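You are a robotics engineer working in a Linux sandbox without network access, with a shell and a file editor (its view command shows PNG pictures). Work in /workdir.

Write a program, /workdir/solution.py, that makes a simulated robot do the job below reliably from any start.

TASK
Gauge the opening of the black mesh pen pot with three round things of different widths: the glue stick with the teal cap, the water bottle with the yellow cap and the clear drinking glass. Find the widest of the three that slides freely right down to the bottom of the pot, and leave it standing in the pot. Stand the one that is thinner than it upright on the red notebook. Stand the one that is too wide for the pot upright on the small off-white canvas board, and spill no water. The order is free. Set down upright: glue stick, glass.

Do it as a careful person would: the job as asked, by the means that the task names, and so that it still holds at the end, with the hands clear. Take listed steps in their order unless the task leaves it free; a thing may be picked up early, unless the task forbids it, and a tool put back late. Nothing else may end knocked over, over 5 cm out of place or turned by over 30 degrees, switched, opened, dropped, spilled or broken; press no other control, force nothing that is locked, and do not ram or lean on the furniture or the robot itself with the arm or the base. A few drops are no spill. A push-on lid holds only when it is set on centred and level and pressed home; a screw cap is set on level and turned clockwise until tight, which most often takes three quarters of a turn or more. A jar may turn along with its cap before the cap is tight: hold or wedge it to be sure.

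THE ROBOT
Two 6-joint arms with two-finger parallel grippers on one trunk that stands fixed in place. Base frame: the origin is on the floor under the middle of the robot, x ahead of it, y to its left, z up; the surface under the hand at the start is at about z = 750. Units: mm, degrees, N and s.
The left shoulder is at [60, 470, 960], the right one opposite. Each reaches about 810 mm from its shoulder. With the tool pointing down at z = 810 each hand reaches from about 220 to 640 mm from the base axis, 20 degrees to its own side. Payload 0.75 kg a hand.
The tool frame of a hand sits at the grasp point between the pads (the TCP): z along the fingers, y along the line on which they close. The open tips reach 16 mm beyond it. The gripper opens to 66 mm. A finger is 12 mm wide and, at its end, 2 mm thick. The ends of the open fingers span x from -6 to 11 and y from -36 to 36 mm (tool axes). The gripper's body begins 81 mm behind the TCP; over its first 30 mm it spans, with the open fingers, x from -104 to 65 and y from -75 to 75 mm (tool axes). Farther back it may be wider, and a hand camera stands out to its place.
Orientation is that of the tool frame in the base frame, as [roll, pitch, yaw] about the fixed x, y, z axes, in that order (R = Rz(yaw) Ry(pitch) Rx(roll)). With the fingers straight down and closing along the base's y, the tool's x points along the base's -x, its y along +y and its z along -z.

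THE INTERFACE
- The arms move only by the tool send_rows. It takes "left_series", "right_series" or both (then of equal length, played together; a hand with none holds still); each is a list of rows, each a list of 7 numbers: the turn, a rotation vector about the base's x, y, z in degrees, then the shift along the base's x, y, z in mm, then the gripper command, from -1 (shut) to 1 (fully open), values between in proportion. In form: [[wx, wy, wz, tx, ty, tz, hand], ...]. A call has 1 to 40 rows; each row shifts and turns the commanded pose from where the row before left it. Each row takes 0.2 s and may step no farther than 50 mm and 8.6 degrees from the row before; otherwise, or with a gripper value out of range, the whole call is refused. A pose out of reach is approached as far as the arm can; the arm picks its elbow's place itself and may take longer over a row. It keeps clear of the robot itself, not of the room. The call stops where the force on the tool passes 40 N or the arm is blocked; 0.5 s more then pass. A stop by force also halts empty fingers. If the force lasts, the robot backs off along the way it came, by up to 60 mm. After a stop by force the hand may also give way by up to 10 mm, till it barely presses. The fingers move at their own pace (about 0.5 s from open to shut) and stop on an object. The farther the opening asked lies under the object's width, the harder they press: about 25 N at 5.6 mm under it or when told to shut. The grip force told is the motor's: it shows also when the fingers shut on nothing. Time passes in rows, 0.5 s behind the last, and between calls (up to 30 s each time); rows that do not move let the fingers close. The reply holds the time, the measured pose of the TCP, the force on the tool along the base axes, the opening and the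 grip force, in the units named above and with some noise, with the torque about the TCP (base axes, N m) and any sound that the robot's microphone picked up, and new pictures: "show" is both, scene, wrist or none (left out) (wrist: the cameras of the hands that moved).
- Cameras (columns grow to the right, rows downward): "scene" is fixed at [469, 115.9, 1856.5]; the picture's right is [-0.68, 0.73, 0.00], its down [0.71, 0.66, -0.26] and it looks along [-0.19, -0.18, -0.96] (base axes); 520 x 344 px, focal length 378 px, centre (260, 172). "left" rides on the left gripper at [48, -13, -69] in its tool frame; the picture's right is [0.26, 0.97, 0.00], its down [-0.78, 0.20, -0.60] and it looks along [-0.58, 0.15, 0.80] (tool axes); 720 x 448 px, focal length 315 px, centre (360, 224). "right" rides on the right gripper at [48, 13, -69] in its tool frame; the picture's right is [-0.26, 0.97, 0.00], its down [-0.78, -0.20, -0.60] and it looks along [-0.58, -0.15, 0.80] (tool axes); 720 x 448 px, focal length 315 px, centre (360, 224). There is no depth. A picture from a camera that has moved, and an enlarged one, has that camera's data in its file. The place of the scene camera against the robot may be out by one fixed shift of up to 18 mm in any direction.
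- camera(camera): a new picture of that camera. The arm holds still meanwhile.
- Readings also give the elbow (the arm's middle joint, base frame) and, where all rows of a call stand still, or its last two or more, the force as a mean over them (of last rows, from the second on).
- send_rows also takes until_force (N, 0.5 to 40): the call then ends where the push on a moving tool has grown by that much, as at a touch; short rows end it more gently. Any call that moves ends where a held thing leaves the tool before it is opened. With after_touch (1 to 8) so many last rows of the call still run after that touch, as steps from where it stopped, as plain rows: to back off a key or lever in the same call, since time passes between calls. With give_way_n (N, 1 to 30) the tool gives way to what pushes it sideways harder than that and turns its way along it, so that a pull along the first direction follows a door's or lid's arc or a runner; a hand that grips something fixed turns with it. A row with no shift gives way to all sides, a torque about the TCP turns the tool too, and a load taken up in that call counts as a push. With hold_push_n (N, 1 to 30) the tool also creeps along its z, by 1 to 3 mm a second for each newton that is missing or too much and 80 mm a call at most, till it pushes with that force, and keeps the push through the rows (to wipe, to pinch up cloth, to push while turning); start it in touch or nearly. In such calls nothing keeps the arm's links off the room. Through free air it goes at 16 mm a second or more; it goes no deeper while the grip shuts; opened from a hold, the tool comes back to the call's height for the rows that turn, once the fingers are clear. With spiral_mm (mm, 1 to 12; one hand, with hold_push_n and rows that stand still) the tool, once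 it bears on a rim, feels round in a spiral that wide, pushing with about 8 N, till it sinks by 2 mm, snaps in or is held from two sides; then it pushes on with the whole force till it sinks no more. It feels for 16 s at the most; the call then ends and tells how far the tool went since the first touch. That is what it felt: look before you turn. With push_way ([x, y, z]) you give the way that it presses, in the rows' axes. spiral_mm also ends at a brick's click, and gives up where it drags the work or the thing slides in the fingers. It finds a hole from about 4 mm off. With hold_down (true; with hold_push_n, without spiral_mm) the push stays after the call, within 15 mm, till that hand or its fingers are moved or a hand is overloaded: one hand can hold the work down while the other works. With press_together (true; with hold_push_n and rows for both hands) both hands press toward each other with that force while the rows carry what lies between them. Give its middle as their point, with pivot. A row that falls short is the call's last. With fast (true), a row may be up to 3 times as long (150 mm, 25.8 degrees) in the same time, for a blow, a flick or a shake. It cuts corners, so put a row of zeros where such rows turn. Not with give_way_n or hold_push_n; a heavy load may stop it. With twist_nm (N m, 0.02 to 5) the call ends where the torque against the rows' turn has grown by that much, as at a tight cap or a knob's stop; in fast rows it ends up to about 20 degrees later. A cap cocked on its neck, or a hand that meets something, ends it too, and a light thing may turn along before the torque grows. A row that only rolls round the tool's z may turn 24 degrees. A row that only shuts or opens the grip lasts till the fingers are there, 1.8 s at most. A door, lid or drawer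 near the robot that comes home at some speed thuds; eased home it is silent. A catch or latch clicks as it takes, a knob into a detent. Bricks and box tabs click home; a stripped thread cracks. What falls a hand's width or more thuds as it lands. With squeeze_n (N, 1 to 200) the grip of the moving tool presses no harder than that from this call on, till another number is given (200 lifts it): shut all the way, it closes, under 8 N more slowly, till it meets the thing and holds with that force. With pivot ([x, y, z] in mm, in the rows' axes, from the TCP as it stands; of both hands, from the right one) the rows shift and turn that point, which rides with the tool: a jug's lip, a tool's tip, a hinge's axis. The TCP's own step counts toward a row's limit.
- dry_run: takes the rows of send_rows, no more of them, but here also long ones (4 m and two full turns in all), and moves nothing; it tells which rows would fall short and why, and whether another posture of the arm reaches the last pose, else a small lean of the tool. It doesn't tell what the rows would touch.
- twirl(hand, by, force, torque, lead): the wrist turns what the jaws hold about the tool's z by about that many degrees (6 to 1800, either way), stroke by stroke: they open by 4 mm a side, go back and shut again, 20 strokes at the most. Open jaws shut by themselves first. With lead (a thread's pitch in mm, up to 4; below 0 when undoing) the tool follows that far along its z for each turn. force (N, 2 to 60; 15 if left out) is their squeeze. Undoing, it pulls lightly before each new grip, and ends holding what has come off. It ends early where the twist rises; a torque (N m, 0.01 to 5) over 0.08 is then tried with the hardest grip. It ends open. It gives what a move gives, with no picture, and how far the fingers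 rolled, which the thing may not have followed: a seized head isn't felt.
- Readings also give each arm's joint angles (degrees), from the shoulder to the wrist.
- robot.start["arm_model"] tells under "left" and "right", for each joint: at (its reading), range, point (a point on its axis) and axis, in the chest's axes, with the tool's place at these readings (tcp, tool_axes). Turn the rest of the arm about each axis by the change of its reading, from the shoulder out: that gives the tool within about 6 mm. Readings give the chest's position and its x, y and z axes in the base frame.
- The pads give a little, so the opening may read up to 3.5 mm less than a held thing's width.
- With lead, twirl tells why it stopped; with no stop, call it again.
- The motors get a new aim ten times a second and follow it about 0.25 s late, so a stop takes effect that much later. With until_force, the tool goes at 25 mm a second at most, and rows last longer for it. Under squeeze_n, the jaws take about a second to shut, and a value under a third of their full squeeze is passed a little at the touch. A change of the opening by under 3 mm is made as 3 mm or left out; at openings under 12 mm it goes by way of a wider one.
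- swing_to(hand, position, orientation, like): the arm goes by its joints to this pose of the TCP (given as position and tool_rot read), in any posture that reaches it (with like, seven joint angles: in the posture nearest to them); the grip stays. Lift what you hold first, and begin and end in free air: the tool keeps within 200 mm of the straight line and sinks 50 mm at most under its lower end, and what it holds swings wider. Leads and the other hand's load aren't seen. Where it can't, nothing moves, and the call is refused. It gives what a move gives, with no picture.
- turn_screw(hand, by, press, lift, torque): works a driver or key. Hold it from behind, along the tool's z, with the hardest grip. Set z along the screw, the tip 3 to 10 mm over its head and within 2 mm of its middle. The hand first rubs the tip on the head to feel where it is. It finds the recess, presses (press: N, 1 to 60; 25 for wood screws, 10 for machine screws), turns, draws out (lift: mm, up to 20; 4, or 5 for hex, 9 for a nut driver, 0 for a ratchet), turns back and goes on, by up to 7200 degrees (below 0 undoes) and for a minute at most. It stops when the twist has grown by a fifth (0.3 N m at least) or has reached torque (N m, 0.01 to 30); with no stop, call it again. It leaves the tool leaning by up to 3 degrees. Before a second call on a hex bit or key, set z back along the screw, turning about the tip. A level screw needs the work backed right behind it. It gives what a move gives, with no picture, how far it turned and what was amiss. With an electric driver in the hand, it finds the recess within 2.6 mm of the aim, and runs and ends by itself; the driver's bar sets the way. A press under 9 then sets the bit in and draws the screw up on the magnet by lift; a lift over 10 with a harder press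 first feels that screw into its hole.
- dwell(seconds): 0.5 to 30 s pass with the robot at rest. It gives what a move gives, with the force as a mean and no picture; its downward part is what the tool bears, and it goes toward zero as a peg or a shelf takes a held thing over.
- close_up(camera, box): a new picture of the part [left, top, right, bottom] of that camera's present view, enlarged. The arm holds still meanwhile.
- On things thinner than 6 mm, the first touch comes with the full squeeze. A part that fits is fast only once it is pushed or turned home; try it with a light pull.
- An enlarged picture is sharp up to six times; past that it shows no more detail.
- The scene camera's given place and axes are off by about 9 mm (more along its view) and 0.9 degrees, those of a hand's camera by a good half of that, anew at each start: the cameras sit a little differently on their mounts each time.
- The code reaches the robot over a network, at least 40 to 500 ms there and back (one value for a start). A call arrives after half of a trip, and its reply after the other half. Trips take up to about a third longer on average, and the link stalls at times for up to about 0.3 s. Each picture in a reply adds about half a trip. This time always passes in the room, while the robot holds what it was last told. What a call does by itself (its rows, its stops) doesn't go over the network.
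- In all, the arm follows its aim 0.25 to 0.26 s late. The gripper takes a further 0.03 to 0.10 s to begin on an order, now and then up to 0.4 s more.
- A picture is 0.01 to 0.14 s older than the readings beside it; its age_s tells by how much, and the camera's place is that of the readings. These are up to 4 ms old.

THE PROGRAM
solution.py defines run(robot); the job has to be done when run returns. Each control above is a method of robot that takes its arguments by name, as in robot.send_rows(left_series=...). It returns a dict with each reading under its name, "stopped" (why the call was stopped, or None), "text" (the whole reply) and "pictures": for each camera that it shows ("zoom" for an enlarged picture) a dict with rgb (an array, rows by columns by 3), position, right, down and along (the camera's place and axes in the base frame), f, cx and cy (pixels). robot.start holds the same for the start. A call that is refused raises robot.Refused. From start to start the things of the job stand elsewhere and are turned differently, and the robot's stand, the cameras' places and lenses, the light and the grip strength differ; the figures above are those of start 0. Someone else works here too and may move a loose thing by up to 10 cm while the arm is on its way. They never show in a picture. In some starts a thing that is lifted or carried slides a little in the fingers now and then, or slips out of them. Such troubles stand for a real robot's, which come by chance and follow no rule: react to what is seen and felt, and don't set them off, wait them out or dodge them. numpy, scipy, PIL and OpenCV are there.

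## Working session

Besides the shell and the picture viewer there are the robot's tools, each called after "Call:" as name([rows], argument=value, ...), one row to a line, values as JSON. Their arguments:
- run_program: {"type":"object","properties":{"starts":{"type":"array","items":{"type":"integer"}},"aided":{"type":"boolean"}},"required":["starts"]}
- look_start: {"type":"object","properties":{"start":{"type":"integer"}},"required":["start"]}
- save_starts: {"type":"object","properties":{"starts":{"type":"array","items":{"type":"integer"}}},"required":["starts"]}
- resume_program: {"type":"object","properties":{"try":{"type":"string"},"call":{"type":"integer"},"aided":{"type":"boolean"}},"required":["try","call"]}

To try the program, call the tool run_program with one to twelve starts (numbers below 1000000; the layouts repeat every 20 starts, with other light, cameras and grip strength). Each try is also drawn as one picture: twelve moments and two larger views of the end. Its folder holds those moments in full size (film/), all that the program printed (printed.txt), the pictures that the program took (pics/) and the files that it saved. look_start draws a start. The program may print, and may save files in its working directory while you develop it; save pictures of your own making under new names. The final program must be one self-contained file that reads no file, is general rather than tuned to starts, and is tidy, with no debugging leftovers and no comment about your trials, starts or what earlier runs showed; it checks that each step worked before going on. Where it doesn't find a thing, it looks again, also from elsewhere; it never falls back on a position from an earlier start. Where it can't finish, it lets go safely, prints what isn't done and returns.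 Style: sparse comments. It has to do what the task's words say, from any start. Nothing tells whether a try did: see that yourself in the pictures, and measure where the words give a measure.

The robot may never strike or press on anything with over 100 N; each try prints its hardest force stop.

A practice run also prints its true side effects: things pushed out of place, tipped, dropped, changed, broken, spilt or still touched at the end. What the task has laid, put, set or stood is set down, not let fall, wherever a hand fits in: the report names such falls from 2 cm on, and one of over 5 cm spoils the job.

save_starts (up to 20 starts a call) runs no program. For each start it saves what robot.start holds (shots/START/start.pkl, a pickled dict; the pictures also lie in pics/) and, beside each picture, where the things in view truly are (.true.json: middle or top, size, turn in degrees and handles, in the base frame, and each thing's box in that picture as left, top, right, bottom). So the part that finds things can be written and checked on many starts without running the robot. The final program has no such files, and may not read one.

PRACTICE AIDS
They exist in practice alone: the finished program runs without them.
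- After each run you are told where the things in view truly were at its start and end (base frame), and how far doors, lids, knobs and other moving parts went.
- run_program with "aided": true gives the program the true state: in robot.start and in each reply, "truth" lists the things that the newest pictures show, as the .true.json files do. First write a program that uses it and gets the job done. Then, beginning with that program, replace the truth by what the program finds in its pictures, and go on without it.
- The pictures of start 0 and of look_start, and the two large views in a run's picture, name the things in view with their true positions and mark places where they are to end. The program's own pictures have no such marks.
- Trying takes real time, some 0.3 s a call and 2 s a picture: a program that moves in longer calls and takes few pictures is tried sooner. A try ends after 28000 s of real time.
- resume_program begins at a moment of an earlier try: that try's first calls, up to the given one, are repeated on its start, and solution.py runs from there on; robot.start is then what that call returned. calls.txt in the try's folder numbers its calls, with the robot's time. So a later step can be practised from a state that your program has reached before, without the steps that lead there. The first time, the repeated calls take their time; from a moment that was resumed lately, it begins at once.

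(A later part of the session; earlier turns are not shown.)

View /workdir/runs/034_start6002/film.png

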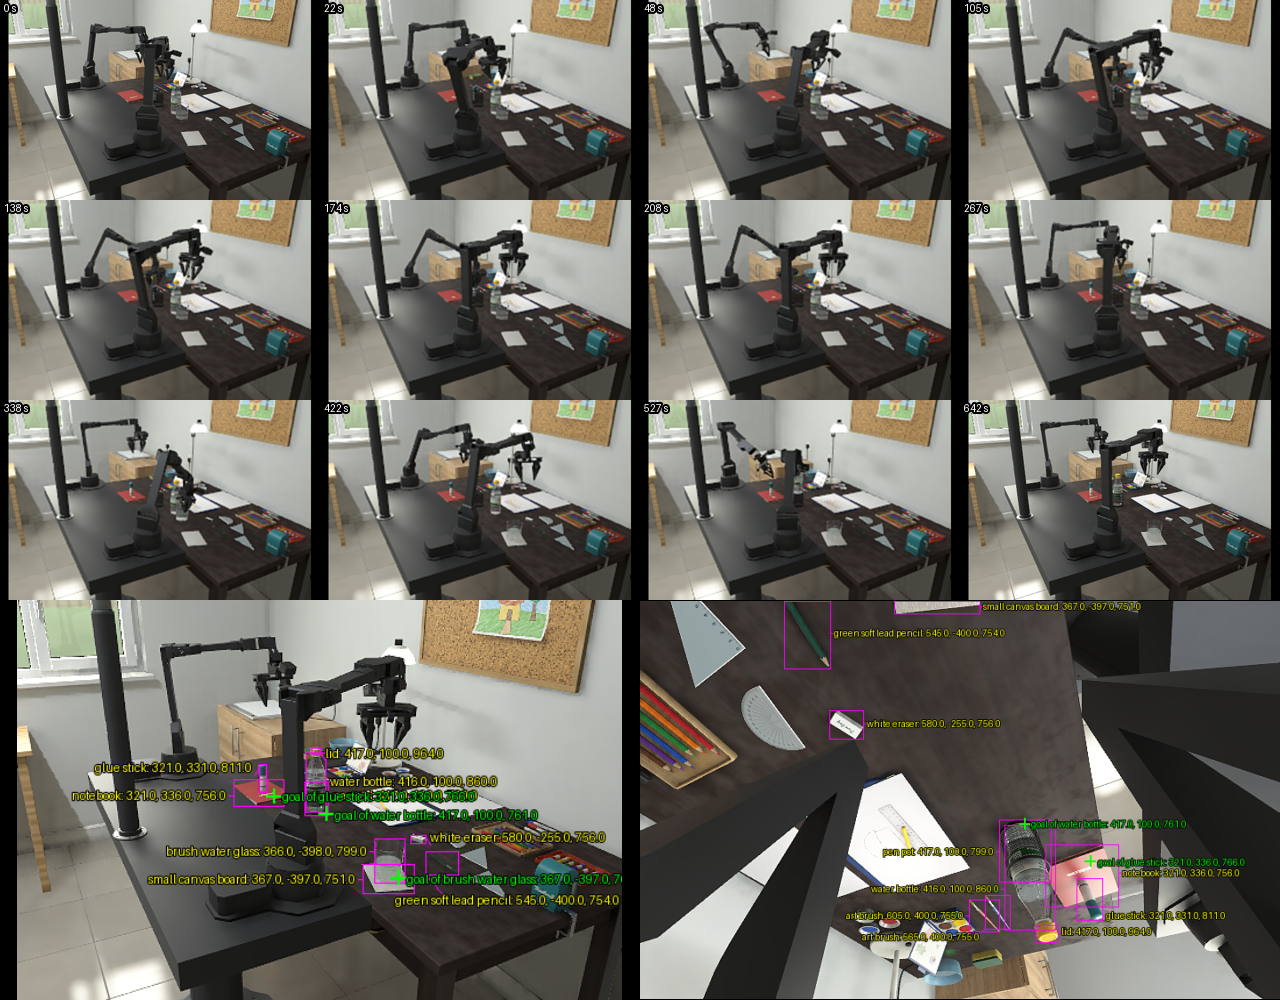

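Call:
run_program(starts=[6007,6008,6009,6010,6012,6013])

```text
start 6007: the program ran to its end; ended at 483 s after 248 calls; force stops 0; side effects: none; picture: runs/035_start6007/film.png
truly, at the start (base frame, mm): glue stick middle [533.0, 98.0, 798.0], turned -70.0 degrees; notebook middle [379.0, 387.0, 756.0], turned 100.0 degrees; water bottle middle [494.0, -101.0, 856.0], turned 13.0 degrees; pen pot middle [415.0, -2.0, 799.0], turned -99.0 degrees; brush water glass middle [445.0, -217.0, 796.0], turned 11.0 degrees; small canvas board middle [386.0, -408.0, 751.0], turned -157.0 degrees; lid middle [494.0, -101.0, 960.0], turned 12.0 degrees; art brush middle [565.0, 300.0, 755.0], turned -91.0 degrees; art brush middle [605.0, 300.0, 755.0], turned -88.0 degrees
truly, at the end (base frame, mm): glue stick middle [379.0, 385.0, 811.0], turned -48.0 degrees; notebook middle [379.0, 387.0, 756.0], turned 100.0 degrees; water bottle middle [413.0, -2.0, 860.0], turned 25.0 degrees; pen pot middle [415.0, -2.0, 799.0], turned -99.0 degrees; brush water glass middle [385.0, -404.0, 799.0], turned -14.0 degrees; small canvas board middle [386.0, -408.0, 751.0], turned -157.0 degrees; lid middle [413.0, -2.0, 964.0], turned 25.0 degrees; art brush middle [565.0, 300.0, 755.0], turned -91.0 degrees; white eraser middle [580.0, -355.0, 756.0], turned -65.0 degrees; art brush middle [605.0, 300.0, 755.0], turned -88.0 degrees; green soft lead pencil middle [545.0, -500.0, 754.0], turned 86.0 degrees; lamp shade middle [684.0, -58.0, 1272.0], turned to -0.0 degrees (shut -50.0, open 50.0)
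truly, parts that move: lamp shade turns from -50 (shut) to 50 (open) degrees: -0 at the start, -0 to -0 on the way, -0 at the end; lamp arm turns from -25 (shut) to 45 (open) degrees: -0 at the start, -0 to -0 on the way, -0 at the end; watercolour box lid turns from 0 (shut) to 115 (open) degrees: 115 at the start, 115 to 115 on the way, 115 at the end

start 6008: the program ran to its end; ended at 566 s after 267 calls; force stops 0; side effects: none; picture: runs/035_start6008/film.png
truly, at the start (base frame, mm): glue stick middle [370.0, 64.0, 798.0], turned -143.0 degrees; notebook middle [348.0, 368.0, 756.0], turned -110.0 degrees; water bottle middle [309.0, -26.0, 856.0], turned 0.0 degrees; pen pot middle [415.0, 185.0, 799.0], turned 3.0 degrees; brush water glass middle [292.0, -124.0, 796.0], turned -117.0 degrees; small canvas board middle [373.0, -422.0, 751.0], turned 52.0 degrees; lid middle [309.0, -26.0, 960.0], turned 0.0 degrees; art brush middle [565.0, 350.0, 755.0], turned -91.0 degrees; short yellow pencil middle [626.0, -51.0, 768.0], turned 71.0 degrees; art brush middle [605.0, 350.0, 755.0], turned -88.0 degrees; clear ruler middle [615.0, -71.0, 764.0], turned 92.0 degrees
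truly, at the end (base frame, mm): glue stick middle [351.0, 365.0, 811.0], turned -116.0 degrees; notebook middle [348.0, 368.0, 756.0], turned -110.0 degrees; water bottle middle [411.0, 182.0, 860.0], turned 26.0 degrees; pen pot middle [415.0, 182.0, 799.0], turned 0.0 degrees; brush water glass middle [372.0, -419.0, 799.0], turned -171.0 degrees; small canvas board middle [373.0, -422.0, 751.0], turned 52.0 degrees; lid middle [411.0, 182.0, 964.0], turned 26.0 degrees; art brush middle [565.0, 350.0, 755.0], turned -91.0 degrees; white eraser middle [580.0, -305.0, 756.0], turned -65.0 degrees; green soft lead pencil middle [545.0, -450.0, 754.0], turned 86.0 degrees; art brush middle [605.0, 350.0, 755.0], turned -88.0 degrees
truly, parts that move: lamp shade turns from -50 (shut) to 50 (open) degrees: -0 at the start, -0 to -0 on the way, -0 at the end; watercolour box lid turns from 0 (shut) to 115 (open) degrees: 115 at the start, 115 to 115 on the way, 115 at the end; lamp arm turns from -25 (shut) to 45 (open) degrees: -0 at the start, -0 to -0 on the way, -0 at the end; lamp switch slides from 0 (shut) to 3 (open) mm: -0 at the start, -0 to -0 on the way, -0 at the end; shavings drawer slides from 0 (shut) to 50 (open) mm: 0 at the start, 0 to 0 on the way, 0 at the end

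start 6009: the program ran to its end; ended at 487 s after 249 calls; force stops 0; side effects: none; picture: runs/035_start6009/film.png
truly, at the start (base frame, mm): glue stick middle [499.0, 117.0, 798.0], turned -86.0 degrees; notebook middle [374.0, 341.0, 756.0], turned -160.0 degrees; water bottle middle [379.0, 4.0, 856.0], turned 118.0 degrees; pen pot middle [411.0, 120.0, 799.0], turned 40.0 degrees; brush water glass middle [316.0, -211.0, 796.0], turned 29.0 degrees; small canvas board middle [346.0, -417.0, 751.0], turned 103.0 degrees; lid middle [379.0, 4.0, 960.0], turned 118.0 degrees; art brush middle [565.0, 350.0, 755.0], turned -91.0 degrees; clear ruler middle [615.0, -71.0, 764.0], turned 92.0 degrees; art brush middle [605.0, 350.0, 755.0], turned -88.0 degrees; short yellow pencil middle [626.0, -51.0, 768.0], turned 71.0 degrees; white eraser middle [580.0, -305.0, 756.0], turned -65.0 degrees; drawing of the hut middle [655.0, -50.0, 763.0], its own corners [[760.0, -198.0, 763.0], [760.0, 99.0, 763.0], [550.0, 98.0, 763.0], [550.0, -199.0, 763.0]], 100% lying open; green writing pad middle [660.0, -52.0, 761.0], turned 93.0 degrees; blue lap board middle [668.0, -51.0, 755.0], turned 91.0 degrees
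truly, at the end (base frame, mm): glue stick middle [375.0, 339.0, 811.0], turned -66.0 degrees; notebook middle [374.0, 341.0, 756.0], turned -160.0 degrees; water bottle middle [414.0, 120.0, 860.0], turned 129.0 degrees; pen pot middle [411.0, 120.0, 799.0], turned 40.0 degrees; brush water glass middle [345.0, -416.0, 799.0], turned -11.0 degrees; small canvas board middle [346.0, -417.0, 751.0], turned 103.0 degrees; lid middle [414.0, 120.0, 964.0], turned 129.0 degrees; art brush middle [565.0, 350.0, 755.0], turned -91.0 degrees; white eraser middle [580.0, -305.0, 756.0], turned -65.0 degrees; green soft lead pencil middle [545.0, -450.0, 754.0], turned 86.0 degrees; art brush middle [605.0, 350.0, 755.0], turned -88.0 degrees
truly, parts that move: watercolour box lid turns from 0 (shut) to 115 (open) degrees: 115 at the start, 115 to 115 on the way, 115 at the end; shavings drawer slides from 0 (shut) to 50 (open) mm: 0 at the start, 0 to 0 on the way, 0 at the end; lamp switch slides from 0 (shut) to 3 (open) mm: -0 at the start, -0 to -0 on the way, -0 at the end; lamp shade turns from -50 (shut) to 50 (open) degrees: -0 at the start, -0 to -0 on the way, -0 at the end; lamp arm turns from -25 (shut) to 45 (open) degrees: -0 at the start, -0 to -0 on the way, -0 at the end

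start 6010: the program ran to its end; ended at 661 s after 302 calls; force stops 0; side effects: none; picture: runs/035_start6010/film.png
truly, at the start (base frame, mm): glue stick middle [442.0, 101.0, 798.0], turned -86.0 degrees; notebook middle [364.0, 286.0, 756.0], turned -133.0 degrees; water bottle middle [409.0, -251.0, 856.0], turned -50.0 degrees; pen pot middle [342.0, -30.0, 799.0], turned -162.0 degrees; brush water glass middle [294.0, -228.0, 796.0], turned 154.0 degrees; small canvas board middle [321.0, -422.0, 751.0], turned 158.0 degrees; lid middle [409.0, -251.0, 960.0], turned -50.0 degrees; short yellow pencil middle [626.0, -101.0, 768.0], turned 71.0 degrees; clear ruler middle [615.0, -121.0, 764.0], turned 92.0 degrees; drawing of the hut middle [655.0, -100.0, 763.0], its own corners [[760.0, -249.0, 763.0], [760.0, 48.0, 763.0], [550.0, 48.0, 763.0], [550.0, -249.0, 763.0]], 100% lying open; art brush middle [565.0, 300.0, 755.0], turned -91.0 degrees; green writing pad middle [660.0, -102.0, 761.0], turned 93.0 degrees; blue lap board middle [668.0, -101.0, 755.0], turned 91.0 degrees
truly, at the end (base frame, mm): glue stick middle [367.0, 280.0, 811.0], turned -74.0 degrees; notebook middle [364.0, 286.0, 756.0], turned -133.0 degrees; water bottle middle [345.0, -32.0, 860.0], turned -25.0 degrees; pen pot middle [344.0, -28.0, 799.0], turned -165.0 degrees; brush water glass middle [322.0, -425.0, 799.0], turned 123.0 degrees; small canvas board middle [321.0, -422.0, 751.0], turned 158.0 degrees; lid middle [345.0, -32.0, 964.0], turned -25.0 degrees; art brush middle [565.0, 300.0, 755.0], turned -91.0 degrees; white eraser middle [580.0, -355.0, 756.0], turned -65.0 degrees; art brush middle [605.0, 300.0, 755.0], turned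 -88.0 degrees; green soft lead pencil middle [545.0, -500.0, 754.0], turned 86.0 degrees
truly, parts that move: watercolour box lid turns from 0 (shut) to 115 (open) degrees: 115 at the start, 115 to 115 on the way, 115 at the end; lamp shade turns from -50 (shut) to 50 (open) degrees: -0 at the start, -0 to -0 on the way, -0 at the end; right table drawer slides from 0 (shut) to 320 (open) mm: 0 at the start, 0 to 0 on the way, 0 at the end
Looking again: the water bottle has slid too far

start 6012: the program ran to its end; ended at 512 s after 249 calls; force stops 0; side effects: none; picture: runs/035_start6012/film.png
truly, at the start (base frame, mm): glue stick middle [337.0, 85.0, 798.0], turned -58.0 degrees; notebook middle [407.0, 369.0, 756.0], turned 20.0 degrees; water bottle middle [475.0, -235.0, 856.0], turned -136.0 degrees; pen pot middle [423.0, -5.0, 799.0], turned -29.0 degrees; brush water glass middle [328.0, -229.0, 796.0], turned 40.0 degrees; small canvas board middle [396.0, -378.0, 751.0], turned -131.0 degrees; lid middle [475.0, -235.0, 960.0], turned -136.0 degrees; lamp shade middle [684.0, -58.0, 1272.0], turned to -0.0 degrees (shut -50.0, open 50.0)
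truly, at the end (base frame, mm): glue stick middle [411.0, 371.0, 811.0], turned -19.0 degrees; notebook middle [407.0, 369.0, 756.0], turned 20.0 degrees; water bottle middle [424.0, -7.0, 860.0], turned -113.0 degrees; pen pot middle [423.0, -5.0, 799.0], turned -29.0 degrees; brush water glass middle [395.0, -379.0, 799.0], turned 16.0 degrees; small canvas board middle [396.0, -378.0, 751.0], turned -131.0 degrees; lid middle [424.0, -7.0, 964.0], turned -113.0 degrees; art brush middle [565.0, 300.0, 755.0], turned -91.0 degrees; white eraser middle [580.0, -355.0, 756.0], turned -65.0 degrees; art brush middle [605.0, 300.0, 755.0], turned -88.0 degrees; green soft lead pencil middle [545.0, -500.0, 754.0], turned 86.0 degrees; lamp shade middle [684.0, -58.0, 1272.0], turned to -0.0 degrees (shut -50.0, open 50.0)
truly, parts that move: lamp shade turns from -50 (shut) to 50 (open) degrees: -0 at the start, -0 to -0 on the way, -0 at the end; watercolour box lid turns from 0 (shut) to 115 (open) degrees: 115 at the start, 115 to 115 on the way, 115 at the end; lamp arm turns from -25 (shut) to 45 (open) degrees: -0 at the start, -0 to -0 on the way, -0 at the end

start 6013: the program ran to its end; ended at 635 s after 321 calls; force stops 0; side effects: none; picture: runs/035_start6013/film.png
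truly, at the start (base frame, mm): glue stick middle [377.0, 129.0, 798.0], turned -98.0 degrees; notebook middle [365.0, 348.0, 756.0], turned 67.0 degrees; water bottle middle [427.0, -131.0, 856.0], turned -20.0 degrees; pen pot middle [475.0, 61.0, 799.0], turned -18.0 degrees; brush water glass middle [326.0, -80.0, 796.0], turned -76.0 degrees; small canvas board middle [431.0, -445.0, 751.0], turned -161.0 degrees; lid middle [427.0, -131.0, 960.0], turned -20.0 degrees; clear ruler middle [615.0, -71.0, 764.0], turned 92.0 degrees; short yellow pencil middle [626.0, -51.0, 768.0], turned 71.0 degrees; white eraser middle [580.0, -305.0, 756.0], turned -65.0 degrees; drawing of the hut middle [655.0, -50.0, 763.0], its own corners [[760.0, -198.0, 763.0], [760.0, 99.0, 763.0], [550.0, 98.0, 763.0], [550.0, -199.0, 763.0]], 100% lying open; green writing pad middle [660.0, -52.0, 761.0], turned 93.0 degrees; blue lap board middle [668.0, -51.0, 755.0], turned 91.0 degrees
truly, at the end (base frame, mm): glue stick middle [371.0, 350.0, 811.0], turned -73.0 degrees; notebook middle [365.0, 348.0, 756.0], turned 67.0 degrees; water bottle middle [476.0, 62.0, 860.0], turned -11.0 degrees; pen pot middle [477.0, 64.0, 799.0], turned -17.0 degrees; brush water glass middle [425.0, -443.0, 799.0], turned -139.0 degrees; small canvas board middle [431.0, -445.0, 751.0], turned -161.0 degrees; lid middle [476.0, 62.0, 964.0], turned -11.0 degrees; art brush middle [565.0, 350.0, 755.0], turned -91.0 degrees; white eraser middle [580.0, -305.0, 756.0], turned -65.0 degrees; green soft lead pencil middle [545.0, -450.0, 754.0], turned 86.0 degrees; art brush middle [605.0, 350.0, 755.0], turned -88.0 degrees
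truly, parts that move: watercolour box lid turns from 0 (shut) to 115 (open) degrees: 115 at the start, 115 to 115 on the way, 115 at the end; lamp shade turns from -50 (shut) to 50 (open) degrees: -0 at the start, -0 to -0 on the way, -0 at the end; lamp arm turns from -25 (shut) to 45 (open) degrees: -0 at the start, -0 to -0 on the way, -0 at the end
Looking again: the glass has slid too far
```

Call:
run_program(starts=[6014,6015,6016,6017,6018,6019])

```text
start 6014: the program ran to its end; ended at 510 s after 255 calls; force stops 0; side effects: none; picture: runs/036_start6014/film.png
truly, at the start (base frame, mm): glue stick middle [350.0, 85.0, 798.0], turned 138.0 degrees; notebook middle [484.0, 283.0, 756.0], turned -92.0 degrees; water bottle middle [515.0, -156.0, 856.0], turned -178.0 degrees; pen pot middle [471.0, 27.0, 799.0], turned 15.0 degrees; brush water glass middle [428.0, -102.0, 796.0], turned -93.0 degrees; small canvas board middle [467.0, -439.0, 751.0], turned 126.0 degrees; lid middle [515.0, -156.0, 960.0], turned -178.0 degrees; white eraser middle [630.0, -305.0, 756.0], turned -65.0 degrees; clear ruler middle [665.0, -71.0, 764.0], turned 92.0 degrees
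truly, at the end (base frame, mm): glue stick middle [485.0, 276.0, 811.0], turned 166.0 degrees; notebook middle [484.0, 283.0, 756.0], turned -92.0 degrees; water bottle middle [471.0, 26.0, 860.0], turned -160.0 degrees; pen pot middle [471.0, 27.0, 799.0], turned 15.0 degrees; brush water glass middle [468.0, -440.0, 799.0], turned -133.0 degrees; small canvas board middle [467.0, -439.0, 751.0], turned 126.0 degrees; lid middle [471.0, 26.0, 964.0], turned -160.0 degrees; art brush middle [615.0, 350.0, 755.0], turned -91.0 degrees; green soft lead pencil middle [595.0, -450.0, 754.0], turned 86.0 degrees; white eraser middle [630.0, -305.0, 756.0], turned -65.0 degrees; art brush middle [655.0, 350.0, 755.0], turned -88.0 degrees
truly, parts that move: lamp shade turns from -50 (shut) to 50 (open) degrees: -0 at the start, -0 to -0 on the way, -0 at the end; watercolour box lid turns from 0 (shut) to 115 (open) degrees: 115 at the start, 115 to 115 on the way, 115 at the end

start 6015: the program ran to its end; ended at 512 s after 265 calls; force stops 0; side effects: none; picture: runs/036_start6015/film.png
truly, at the start (base frame, mm): glue stick middle [529.0, 125.0, 798.0], turned 124.0 degrees; notebook middle [441.0, 451.0, 756.0], turned 122.0 degrees; water bottle middle [425.0, -25.0, 856.0], turned -64.0 degrees; pen pot middle [371.0, 106.0, 799.0], turned -70.0 degrees; brush water glass middle [377.0, -164.0, 796.0], turned 104.0 degrees; small canvas board middle [459.0, -337.0, 751.0], turned 61.0 degrees; lid middle [425.0, -25.0, 960.0], turned -64.0 degrees; clear ruler middle [665.0, -21.0, 764.0], turned 92.0 degrees; short yellow pencil middle [676.0, -1.0, 768.0], turned 71.0 degrees; white eraser middle [630.0, -255.0, 756.0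], turned -65.0 degrees
truly, at the end (base frame, mm): glue stick middle [444.0, 455.0, 811.0], turned 152.0 degrees; notebook middle [441.0, 451.0, 756.0], turned 122.0 degrees; water bottle middle [370.0, 107.0, 860.0], turned -60.0 degrees; pen pot middle [371.0, 106.0, 799.0], turned -70.0 degrees; brush water glass middle [459.0, -337.0, 799.0], turned 80.0 degrees; small canvas board middle [459.0, -337.0, 751.0], turned 61.0 degrees; lid middle [370.0, 107.0, 964.0], turned -60.0 degrees; art brush middle [615.0, 400.0, 755.0], turned -91.0 degrees; green soft lead pencil middle [595.0, -400.0, 754.0], turned 86.0 degrees; white eraser middle [630.0, -255.0, 756.0], turned -65.0 degrees; art brush middle [655.0, 400.0, 755.0], turned -88.0 degrees
truly, parts that move: lamp shade turns from -50 (shut) to 50 (open) degrees: -0 at the start, -0 to -0 on the way, -0 at the end; right table drawer slides from 0 (shut) to 320 (open) mm: 0 at the start, 0 to 0 on the way, 0 at the end; watercolour box lid turns from 0 (shut) to 115 (open) degrees: 115 at the start, 115 to 115 on the way, 115 at the end; shavings drawer slides from 0 (shut) to 50 (open) mm: 0 at the start, 0 to 0 on the way, 0 at the end; lamp switch slides from 0 (shut) to 3 (open) mm: -0 at the start, -0 to -0 on the way, -0 at the end; lamp arm turns from -25 (shut) to 45 (open) degrees: -0 at the start, -0 to -0 on the way, -0 at the end; left table drawer slides from 0 (shut) to 320 (open) mm: 0 at the start, 0 to 0 on the way, 0 at the end

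start 6016: the program ran to its end; ended at 567 s after 258 calls; force stops 0; side effects: none; picture: runs/036_start6016/film.png
truly, at the start (base frame, mm): glue stick middle [568.0, 78.0, 798.0], turned 70.0 degrees; notebook middle [402.0, 271.0, 756.0], turned -30.0 degrees; water bottle middle [422.0, -90.0, 856.0], turned 86.0 degrees; pen pot middle [413.0, 55.0, 799.0], turned -155.0 degrees; brush water glass middle [425.0, -279.0, 796.0], turned -11.0 degrees; small canvas board middle [396.0, -430.0, 751.0], turned -32.0 degrees; lid middle [422.0, -90.0, 960.0], turned 86.0 degrees; clear ruler middle [665.0, -121.0, 764.0], turned 92.0 degrees; white eraser middle [630.0, -355.0, 756.0], turned -65.0 degrees; short yellow pencil middle [676.0, -101.0, 768.0], turned 71.0 degrees; drawing of the hut middle [705.0, -100.0, 763.0], its own corners [[810.0, -248.0, 763.0], [810.0, 49.0, 763.0], [600.0, 48.0, 763.0], [600.0, -249.0, 763.0]], 100% lying open; green writing pad middle [710.0, -102.0, 761.0], turned 93.0 degrees
truly, at the end (base frame, mm): glue stick middle [402.0, 268.0, 811.0], turned 76.0 degrees; notebook middle [402.0, 271.0, 756.0], turned -30.0 degrees; water bottle middle [414.0, 59.0, 860.0], turned 95.0 degrees; pen pot middle [413.0, 55.0, 799.0], turned -155.0 degrees; brush water glass middle [393.0, -428.0, 799.0], turned -35.0 degrees; small canvas board middle [396.0, -430.0, 751.0], turned -32.0 degrees; lid middle [414.0, 59.0, 964.0], turned 95.0 degrees; art brush middle [615.0, 300.0, 755.0], turned -91.0 degrees; white eraser middle [630.0, -355.0, 756.0], turned -65.0 degrees; art brush middle [655.0, 300.0, 755.0], turned -88.0 degrees; green soft lead pencil middle [595.0, -500.0, 754.0], turned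 86.0 degrees
truly, parts that move: lamp shade turns from -50 (shut) to 50 (open) degrees: -0 at the start, -0 to -0 on the way, -0 at the end; watercolour box lid turns from 0 (shut) to 115 (open) degrees: 115 at the start, 115 to 115 on the way, 115 at the end

start 6017: the program ran to its end; ended at 575 s after 253 calls; force stops 0; side effects: none; picture: runs/036_start6017/film.png
truly, at the start (base frame, mm): glue stick middle [333.0, 31.0, 798.0], turned -16.0 degrees; notebook middle [356.0, 333.0, 756.0], turned 19.0 degrees; water bottle middle [454.0, -52.0, 856.0], turned 43.0 degrees; pen pot middle [467.0, 112.0, 799.0], turned -62.0 degrees; brush water glass middle [317.0, -70.0, 796.0], turned -112.0 degrees; small canvas board middle [410.0, -349.0, 751.0], turned -172.0 degrees; lid middle [454.0, -52.0, 960.0], turned 43.0 degrees; clear ruler middle [615.0, -71.0, 764.0], turned 92.0 degrees; white eraser middle [580.0, -305.0, 756.0], turned -65.0 degrees; short yellow pencil middle [626.0, -51.0, 768.0], turned 71.0 degrees; drawing of the hut middle [655.0, -50.0, 763.0], its own corners [[760.0, -199.0, 763.0], [760.0, 98.0, 763.0], [550.0, 98.0, 763.0], [550.0, -199.0, 763.0]], 100% lying open; green writing pad middle [660.0, -52.0, 761.0], turned 93.0 degrees
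truly, at the end (base frame, mm): glue stick middle [362.0, 332.0, 811.0], turned 29.0 degrees; notebook middle [356.0, 333.0, 756.0], turned 19.0 degrees; water bottle middle [471.0, 110.0, 860.0], turned 58.0 degrees; pen pot middle [468.0, 110.0, 799.0], turned -63.0 degrees; brush water glass middle [409.0, -350.0, 799.0], turned -143.0 degrees; small canvas board middle [410.0, -349.0, 751.0], turned -172.0 degrees; lid middle [471.0, 110.0, 964.0], turned 58.0 degrees; art brush middle [565.0, 350.0, 755.0], turned -91.0 degrees; white eraser middle [580.0, -305.0, 756.0], turned -65.0 degrees; green soft lead pencil middle [545.0, -450.0, 754.0], turned 86.0 degrees; art brush middle [605.0, 350.0, 755.0], turned -88.0 degrees
truly, parts that move: lamp shade turns from -50 (shut) to 50 (open) degrees: -0 at the start, -0 to -0 on the way, -0 at the end; watercolour box lid turns from 0 (shut) to 115 (open) degrees: 115 at the start, 115 to 115 on the way, 115 at the end; lamp arm turns from -25 (shut) to 45 (open) degrees: -0 at the start, -0 to -0 on the way, -0 at the end; lamp switch slides from 0 (shut) to 3 (open) mm: -0 at the start, -0 to -0 on the way, -0 at the end

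start 6018: the program ran to its end; ended at 549 s after 239 calls; force stops 0; side effects: none; picture: runs/036_start6018/film.png
truly, at the start (base frame, mm): glue stick middle [372.0, 171.0, 798.0], turned -115.0 degrees; notebook middle [361.0, 439.0, 756.0], turned 12.0 degrees; water bottle middle [340.0, -35.0, 856.0], turned 20.0 degrees; pen pot middle [329.0, 76.0, 799.0], turned 162.0 degrees; brush water glass middle [417.0, -149.0, 796.0], turned -88.0 degrees; small canvas board middle [396.0, -344.0, 751.0], turned 153.0 degrees; lid middle [340.0, -35.0, 960.0], turned 20.0 degrees; clear ruler middle [565.0, -21.0, 764.0], turned 92.0 degrees; short yellow pencil middle [576.0, -1.0, 768.0], turned 71.0 degrees; white eraser middle [530.0, -255.0, 756.0], turned -65.0 degrees; drawing of the hut middle [605.0, 0.0, 763.0], its own corners [[710.0, -149.0, 763.0], [710.0, 148.0, 763.0], [500.0, 148.0, 763.0], [500.0, -149.0, 763.0]], 100% lying open; green writing pad middle [610.0, -2.0, 761.0], turned 93.0 degrees; lamp shade middle [634.0, 42.0, 1272.0], turned to -0.0 degrees (shut -50.0, open 50.0); blue lap board middle [618.0, -1.0, 755.0], turned 91.0 degrees; art brush middle [515.0, 400.0, 755.0], turned -91.0 degrees; art brush middle [555.0, 400.0, 755.0], turned -88.0 degrees
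truly, at the end (base frame, mm): glue stick middle [365.0, 436.0, 811.0], turned -77.0 degrees; notebook middle [361.0, 439.0, 756.0], turned 12.0 degrees; water bottle middle [330.0, 76.0, 860.0], turned 26.0 degrees; pen pot middle [329.0, 76.0, 799.0], turned 162.0 degrees; brush water glass middle [396.0, -343.0, 799.0], turned -110.0 degrees; small canvas board middle [396.0, -344.0, 751.0], turned 153.0 degrees; lid middle [330.0, 76.0, 964.0], turned 26.0 degrees; art brush middle [515.0, 400.0, 755.0], turned -91.0 degrees; green soft lead pencil middle [495.0, -400.0, 754.0], turned 86.0 degrees; art brush middle [555.0, 400.0, 755.0], turned -88.0 degrees; white eraser middle [530.0, -255.0, 756.0], turned -65.0 degrees; lamp shade middle [634.0, 42.0, 1272.0], turned to -0.0 degrees (shut -50.0, open 50.0); even-sided set square middle [633.0, -436.0, 751.0], turned -86.0 degrees; protractor middle [636.0, -303.0, 751.0], turned -98.0 degrees; lamp arm middle [801.0, 316.0, 1195.0], turned to -0.0 degrees (shut -25.0, open 45.0); long set square middle [549.0, -566.0, 751.0], turned -86.0 degrees
truly, parts that move: lamp shade turns from -50 (shut) to 50 (open) degrees: -0 at the start, -0 to -0 on the way, -0 at the end; lamp arm turns from -25 (shut) to 45 (open) degrees: -0 at the start, -0 to -0 on the way, -0 at the end; watercolour box lid turns from 0 (shut) to 115 (open) degrees: 115 at the start, 115 to 115 on the way, 115 at the end; shavings drawer slides from 0 (shut) to 50 (open) mm: 0 at the start, 0 to 0 on the way, 0 at the end

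start 6019: the program ran to its end; ended at 505 s after 250 calls; force stops 0; side effects: none; picture: runs/036_start6019/film.png
truly, at the start (base frame, mm): glue stick middle [353.0, 119.0, 798.0], turned -142.0 degrees; notebook middle [370.0, 269.0, 756.0], turned 71.0 degrees; water bottle middle [391.0, -114.0, 856.0], turned 177.0 degrees; pen pot middle [420.0, 33.0, 799.0], turned -178.0 degrees; brush water glass middle [462.0, -246.0, 796.0], turned -122.0 degrees; small canvas board middle [309.0, -319.0, 751.0], turned -102.0 degrees; lid middle [391.0, -114.0, 960.0], turned 177.0 degrees; art brush middle [565.0, 300.0, 755.0], turned -91.0 degrees; art brush middle [605.0, 300.0, 755.0], turned -88.0 degrees; short yellow pencil middle [626.0, -101.0, 768.0], turned 71.0 degrees; clear ruler middle [615.0, -121.0, 764.0], turned 92.0 degrees; lamp shade middle [684.0, -58.0, 1272.0], turned to -0.0 degrees (shut -50.0, open 50.0)
truly, at the end (base frame, mm): glue stick middle [374.0, 270.0, 811.0], turned -125.0 degrees; notebook middle [370.0, 269.0, 756.0], turned 71.0 degrees; water bottle middle [420.0, 35.0, 860.0], turned -176.0 degrees; pen pot middle [420.0, 33.0, 799.0], turned -178.0 degrees; brush water glass middle [311.0, -318.0, 799.0], turned -124.0 degrees; small canvas board middle [309.0, -319.0, 751.0], turned -102.0 degrees; lid middle [420.0, 35.0, 964.0], turned -176.0 degrees; art brush middle [565.0, 300.0, 755.0], turned -91.0 degrees; white eraser middle [580.0, -355.0, 756.0], turned -65.0 degrees; art brush middle [605.0, 300.0, 755.0], turned -88.0 degrees; green soft lead pencil middle [545.0, -500.0, 754.0], turned 86.0 degrees; lamp shade middle [684.0, -58.0, 1272.0], turned to -0.0 degrees (shut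 -50.0, open 50.0)
truly, parts that move: lamp shade turns from -50 (shut) to 50 (open) degrees: -0 at the start, -0 to -0 on the way, -0 at the end; watercolour box lid turns from 0 (shut) to 115 (open) degrees: 115 at the start, 115 to 115 on the way, 115 at the end
```

View /workdir/runs/035_start6010/film.png

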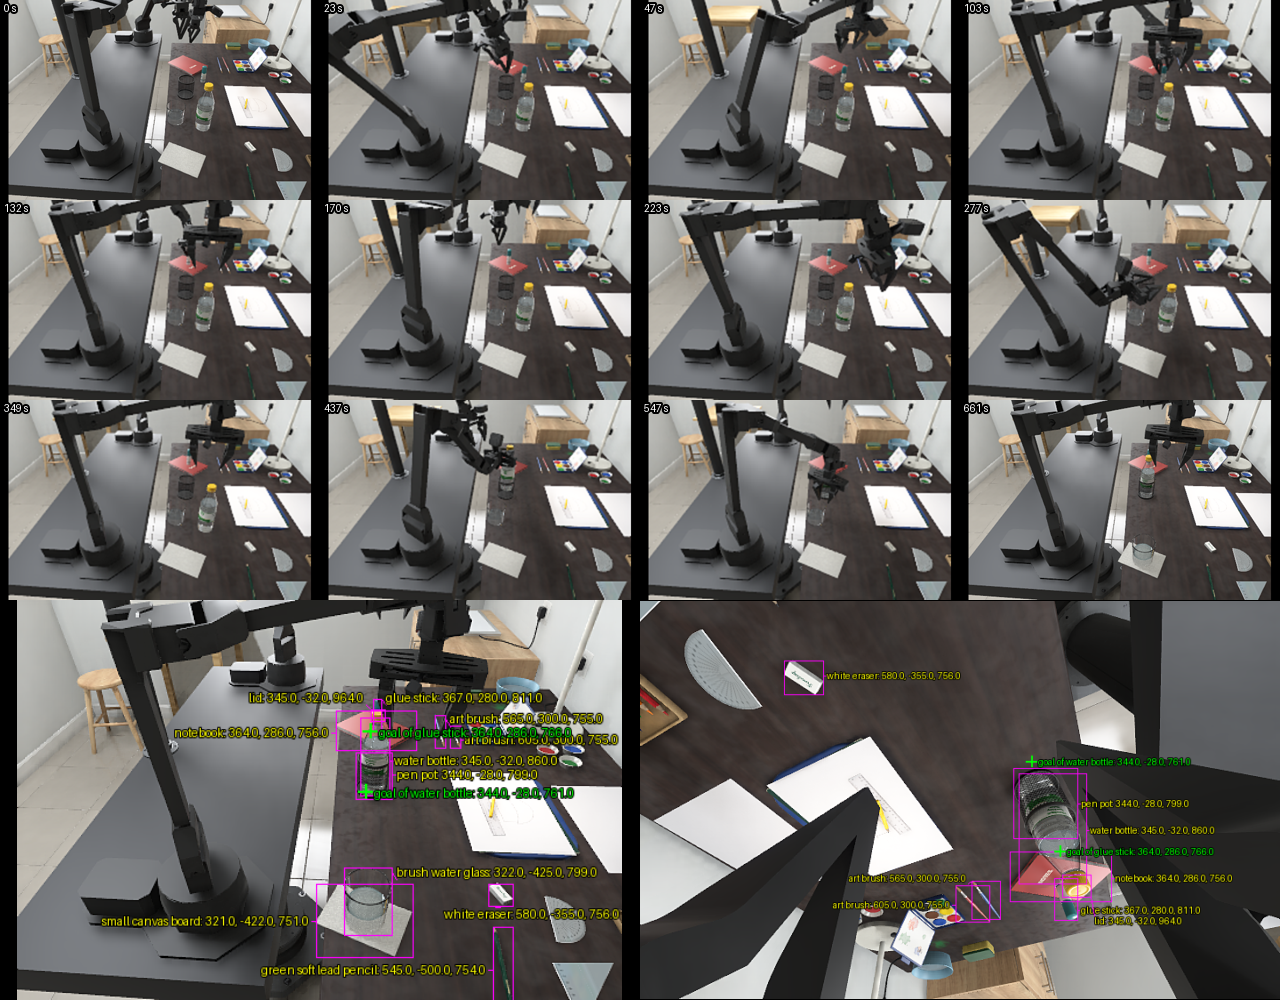

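```bash
cd /workdir; sort -k2 -n /tmp/mem.txt | tail -1; ls runs/035_start6010; head -5 runs/035_start6010/calls.txt | cut -c1-200; grep -il "stop\|thud\|sound" runs/03[456]*/calls.txt | head
```

```text
07:29:38 2089 1895
calls.txt
film
film.png
pics
printed.txt
solution.py
1 5.9 s send_rows
2 6.1 s camera
3 6.5 s camera
4 12.7 s send_rows
5 12.9 s camera
```

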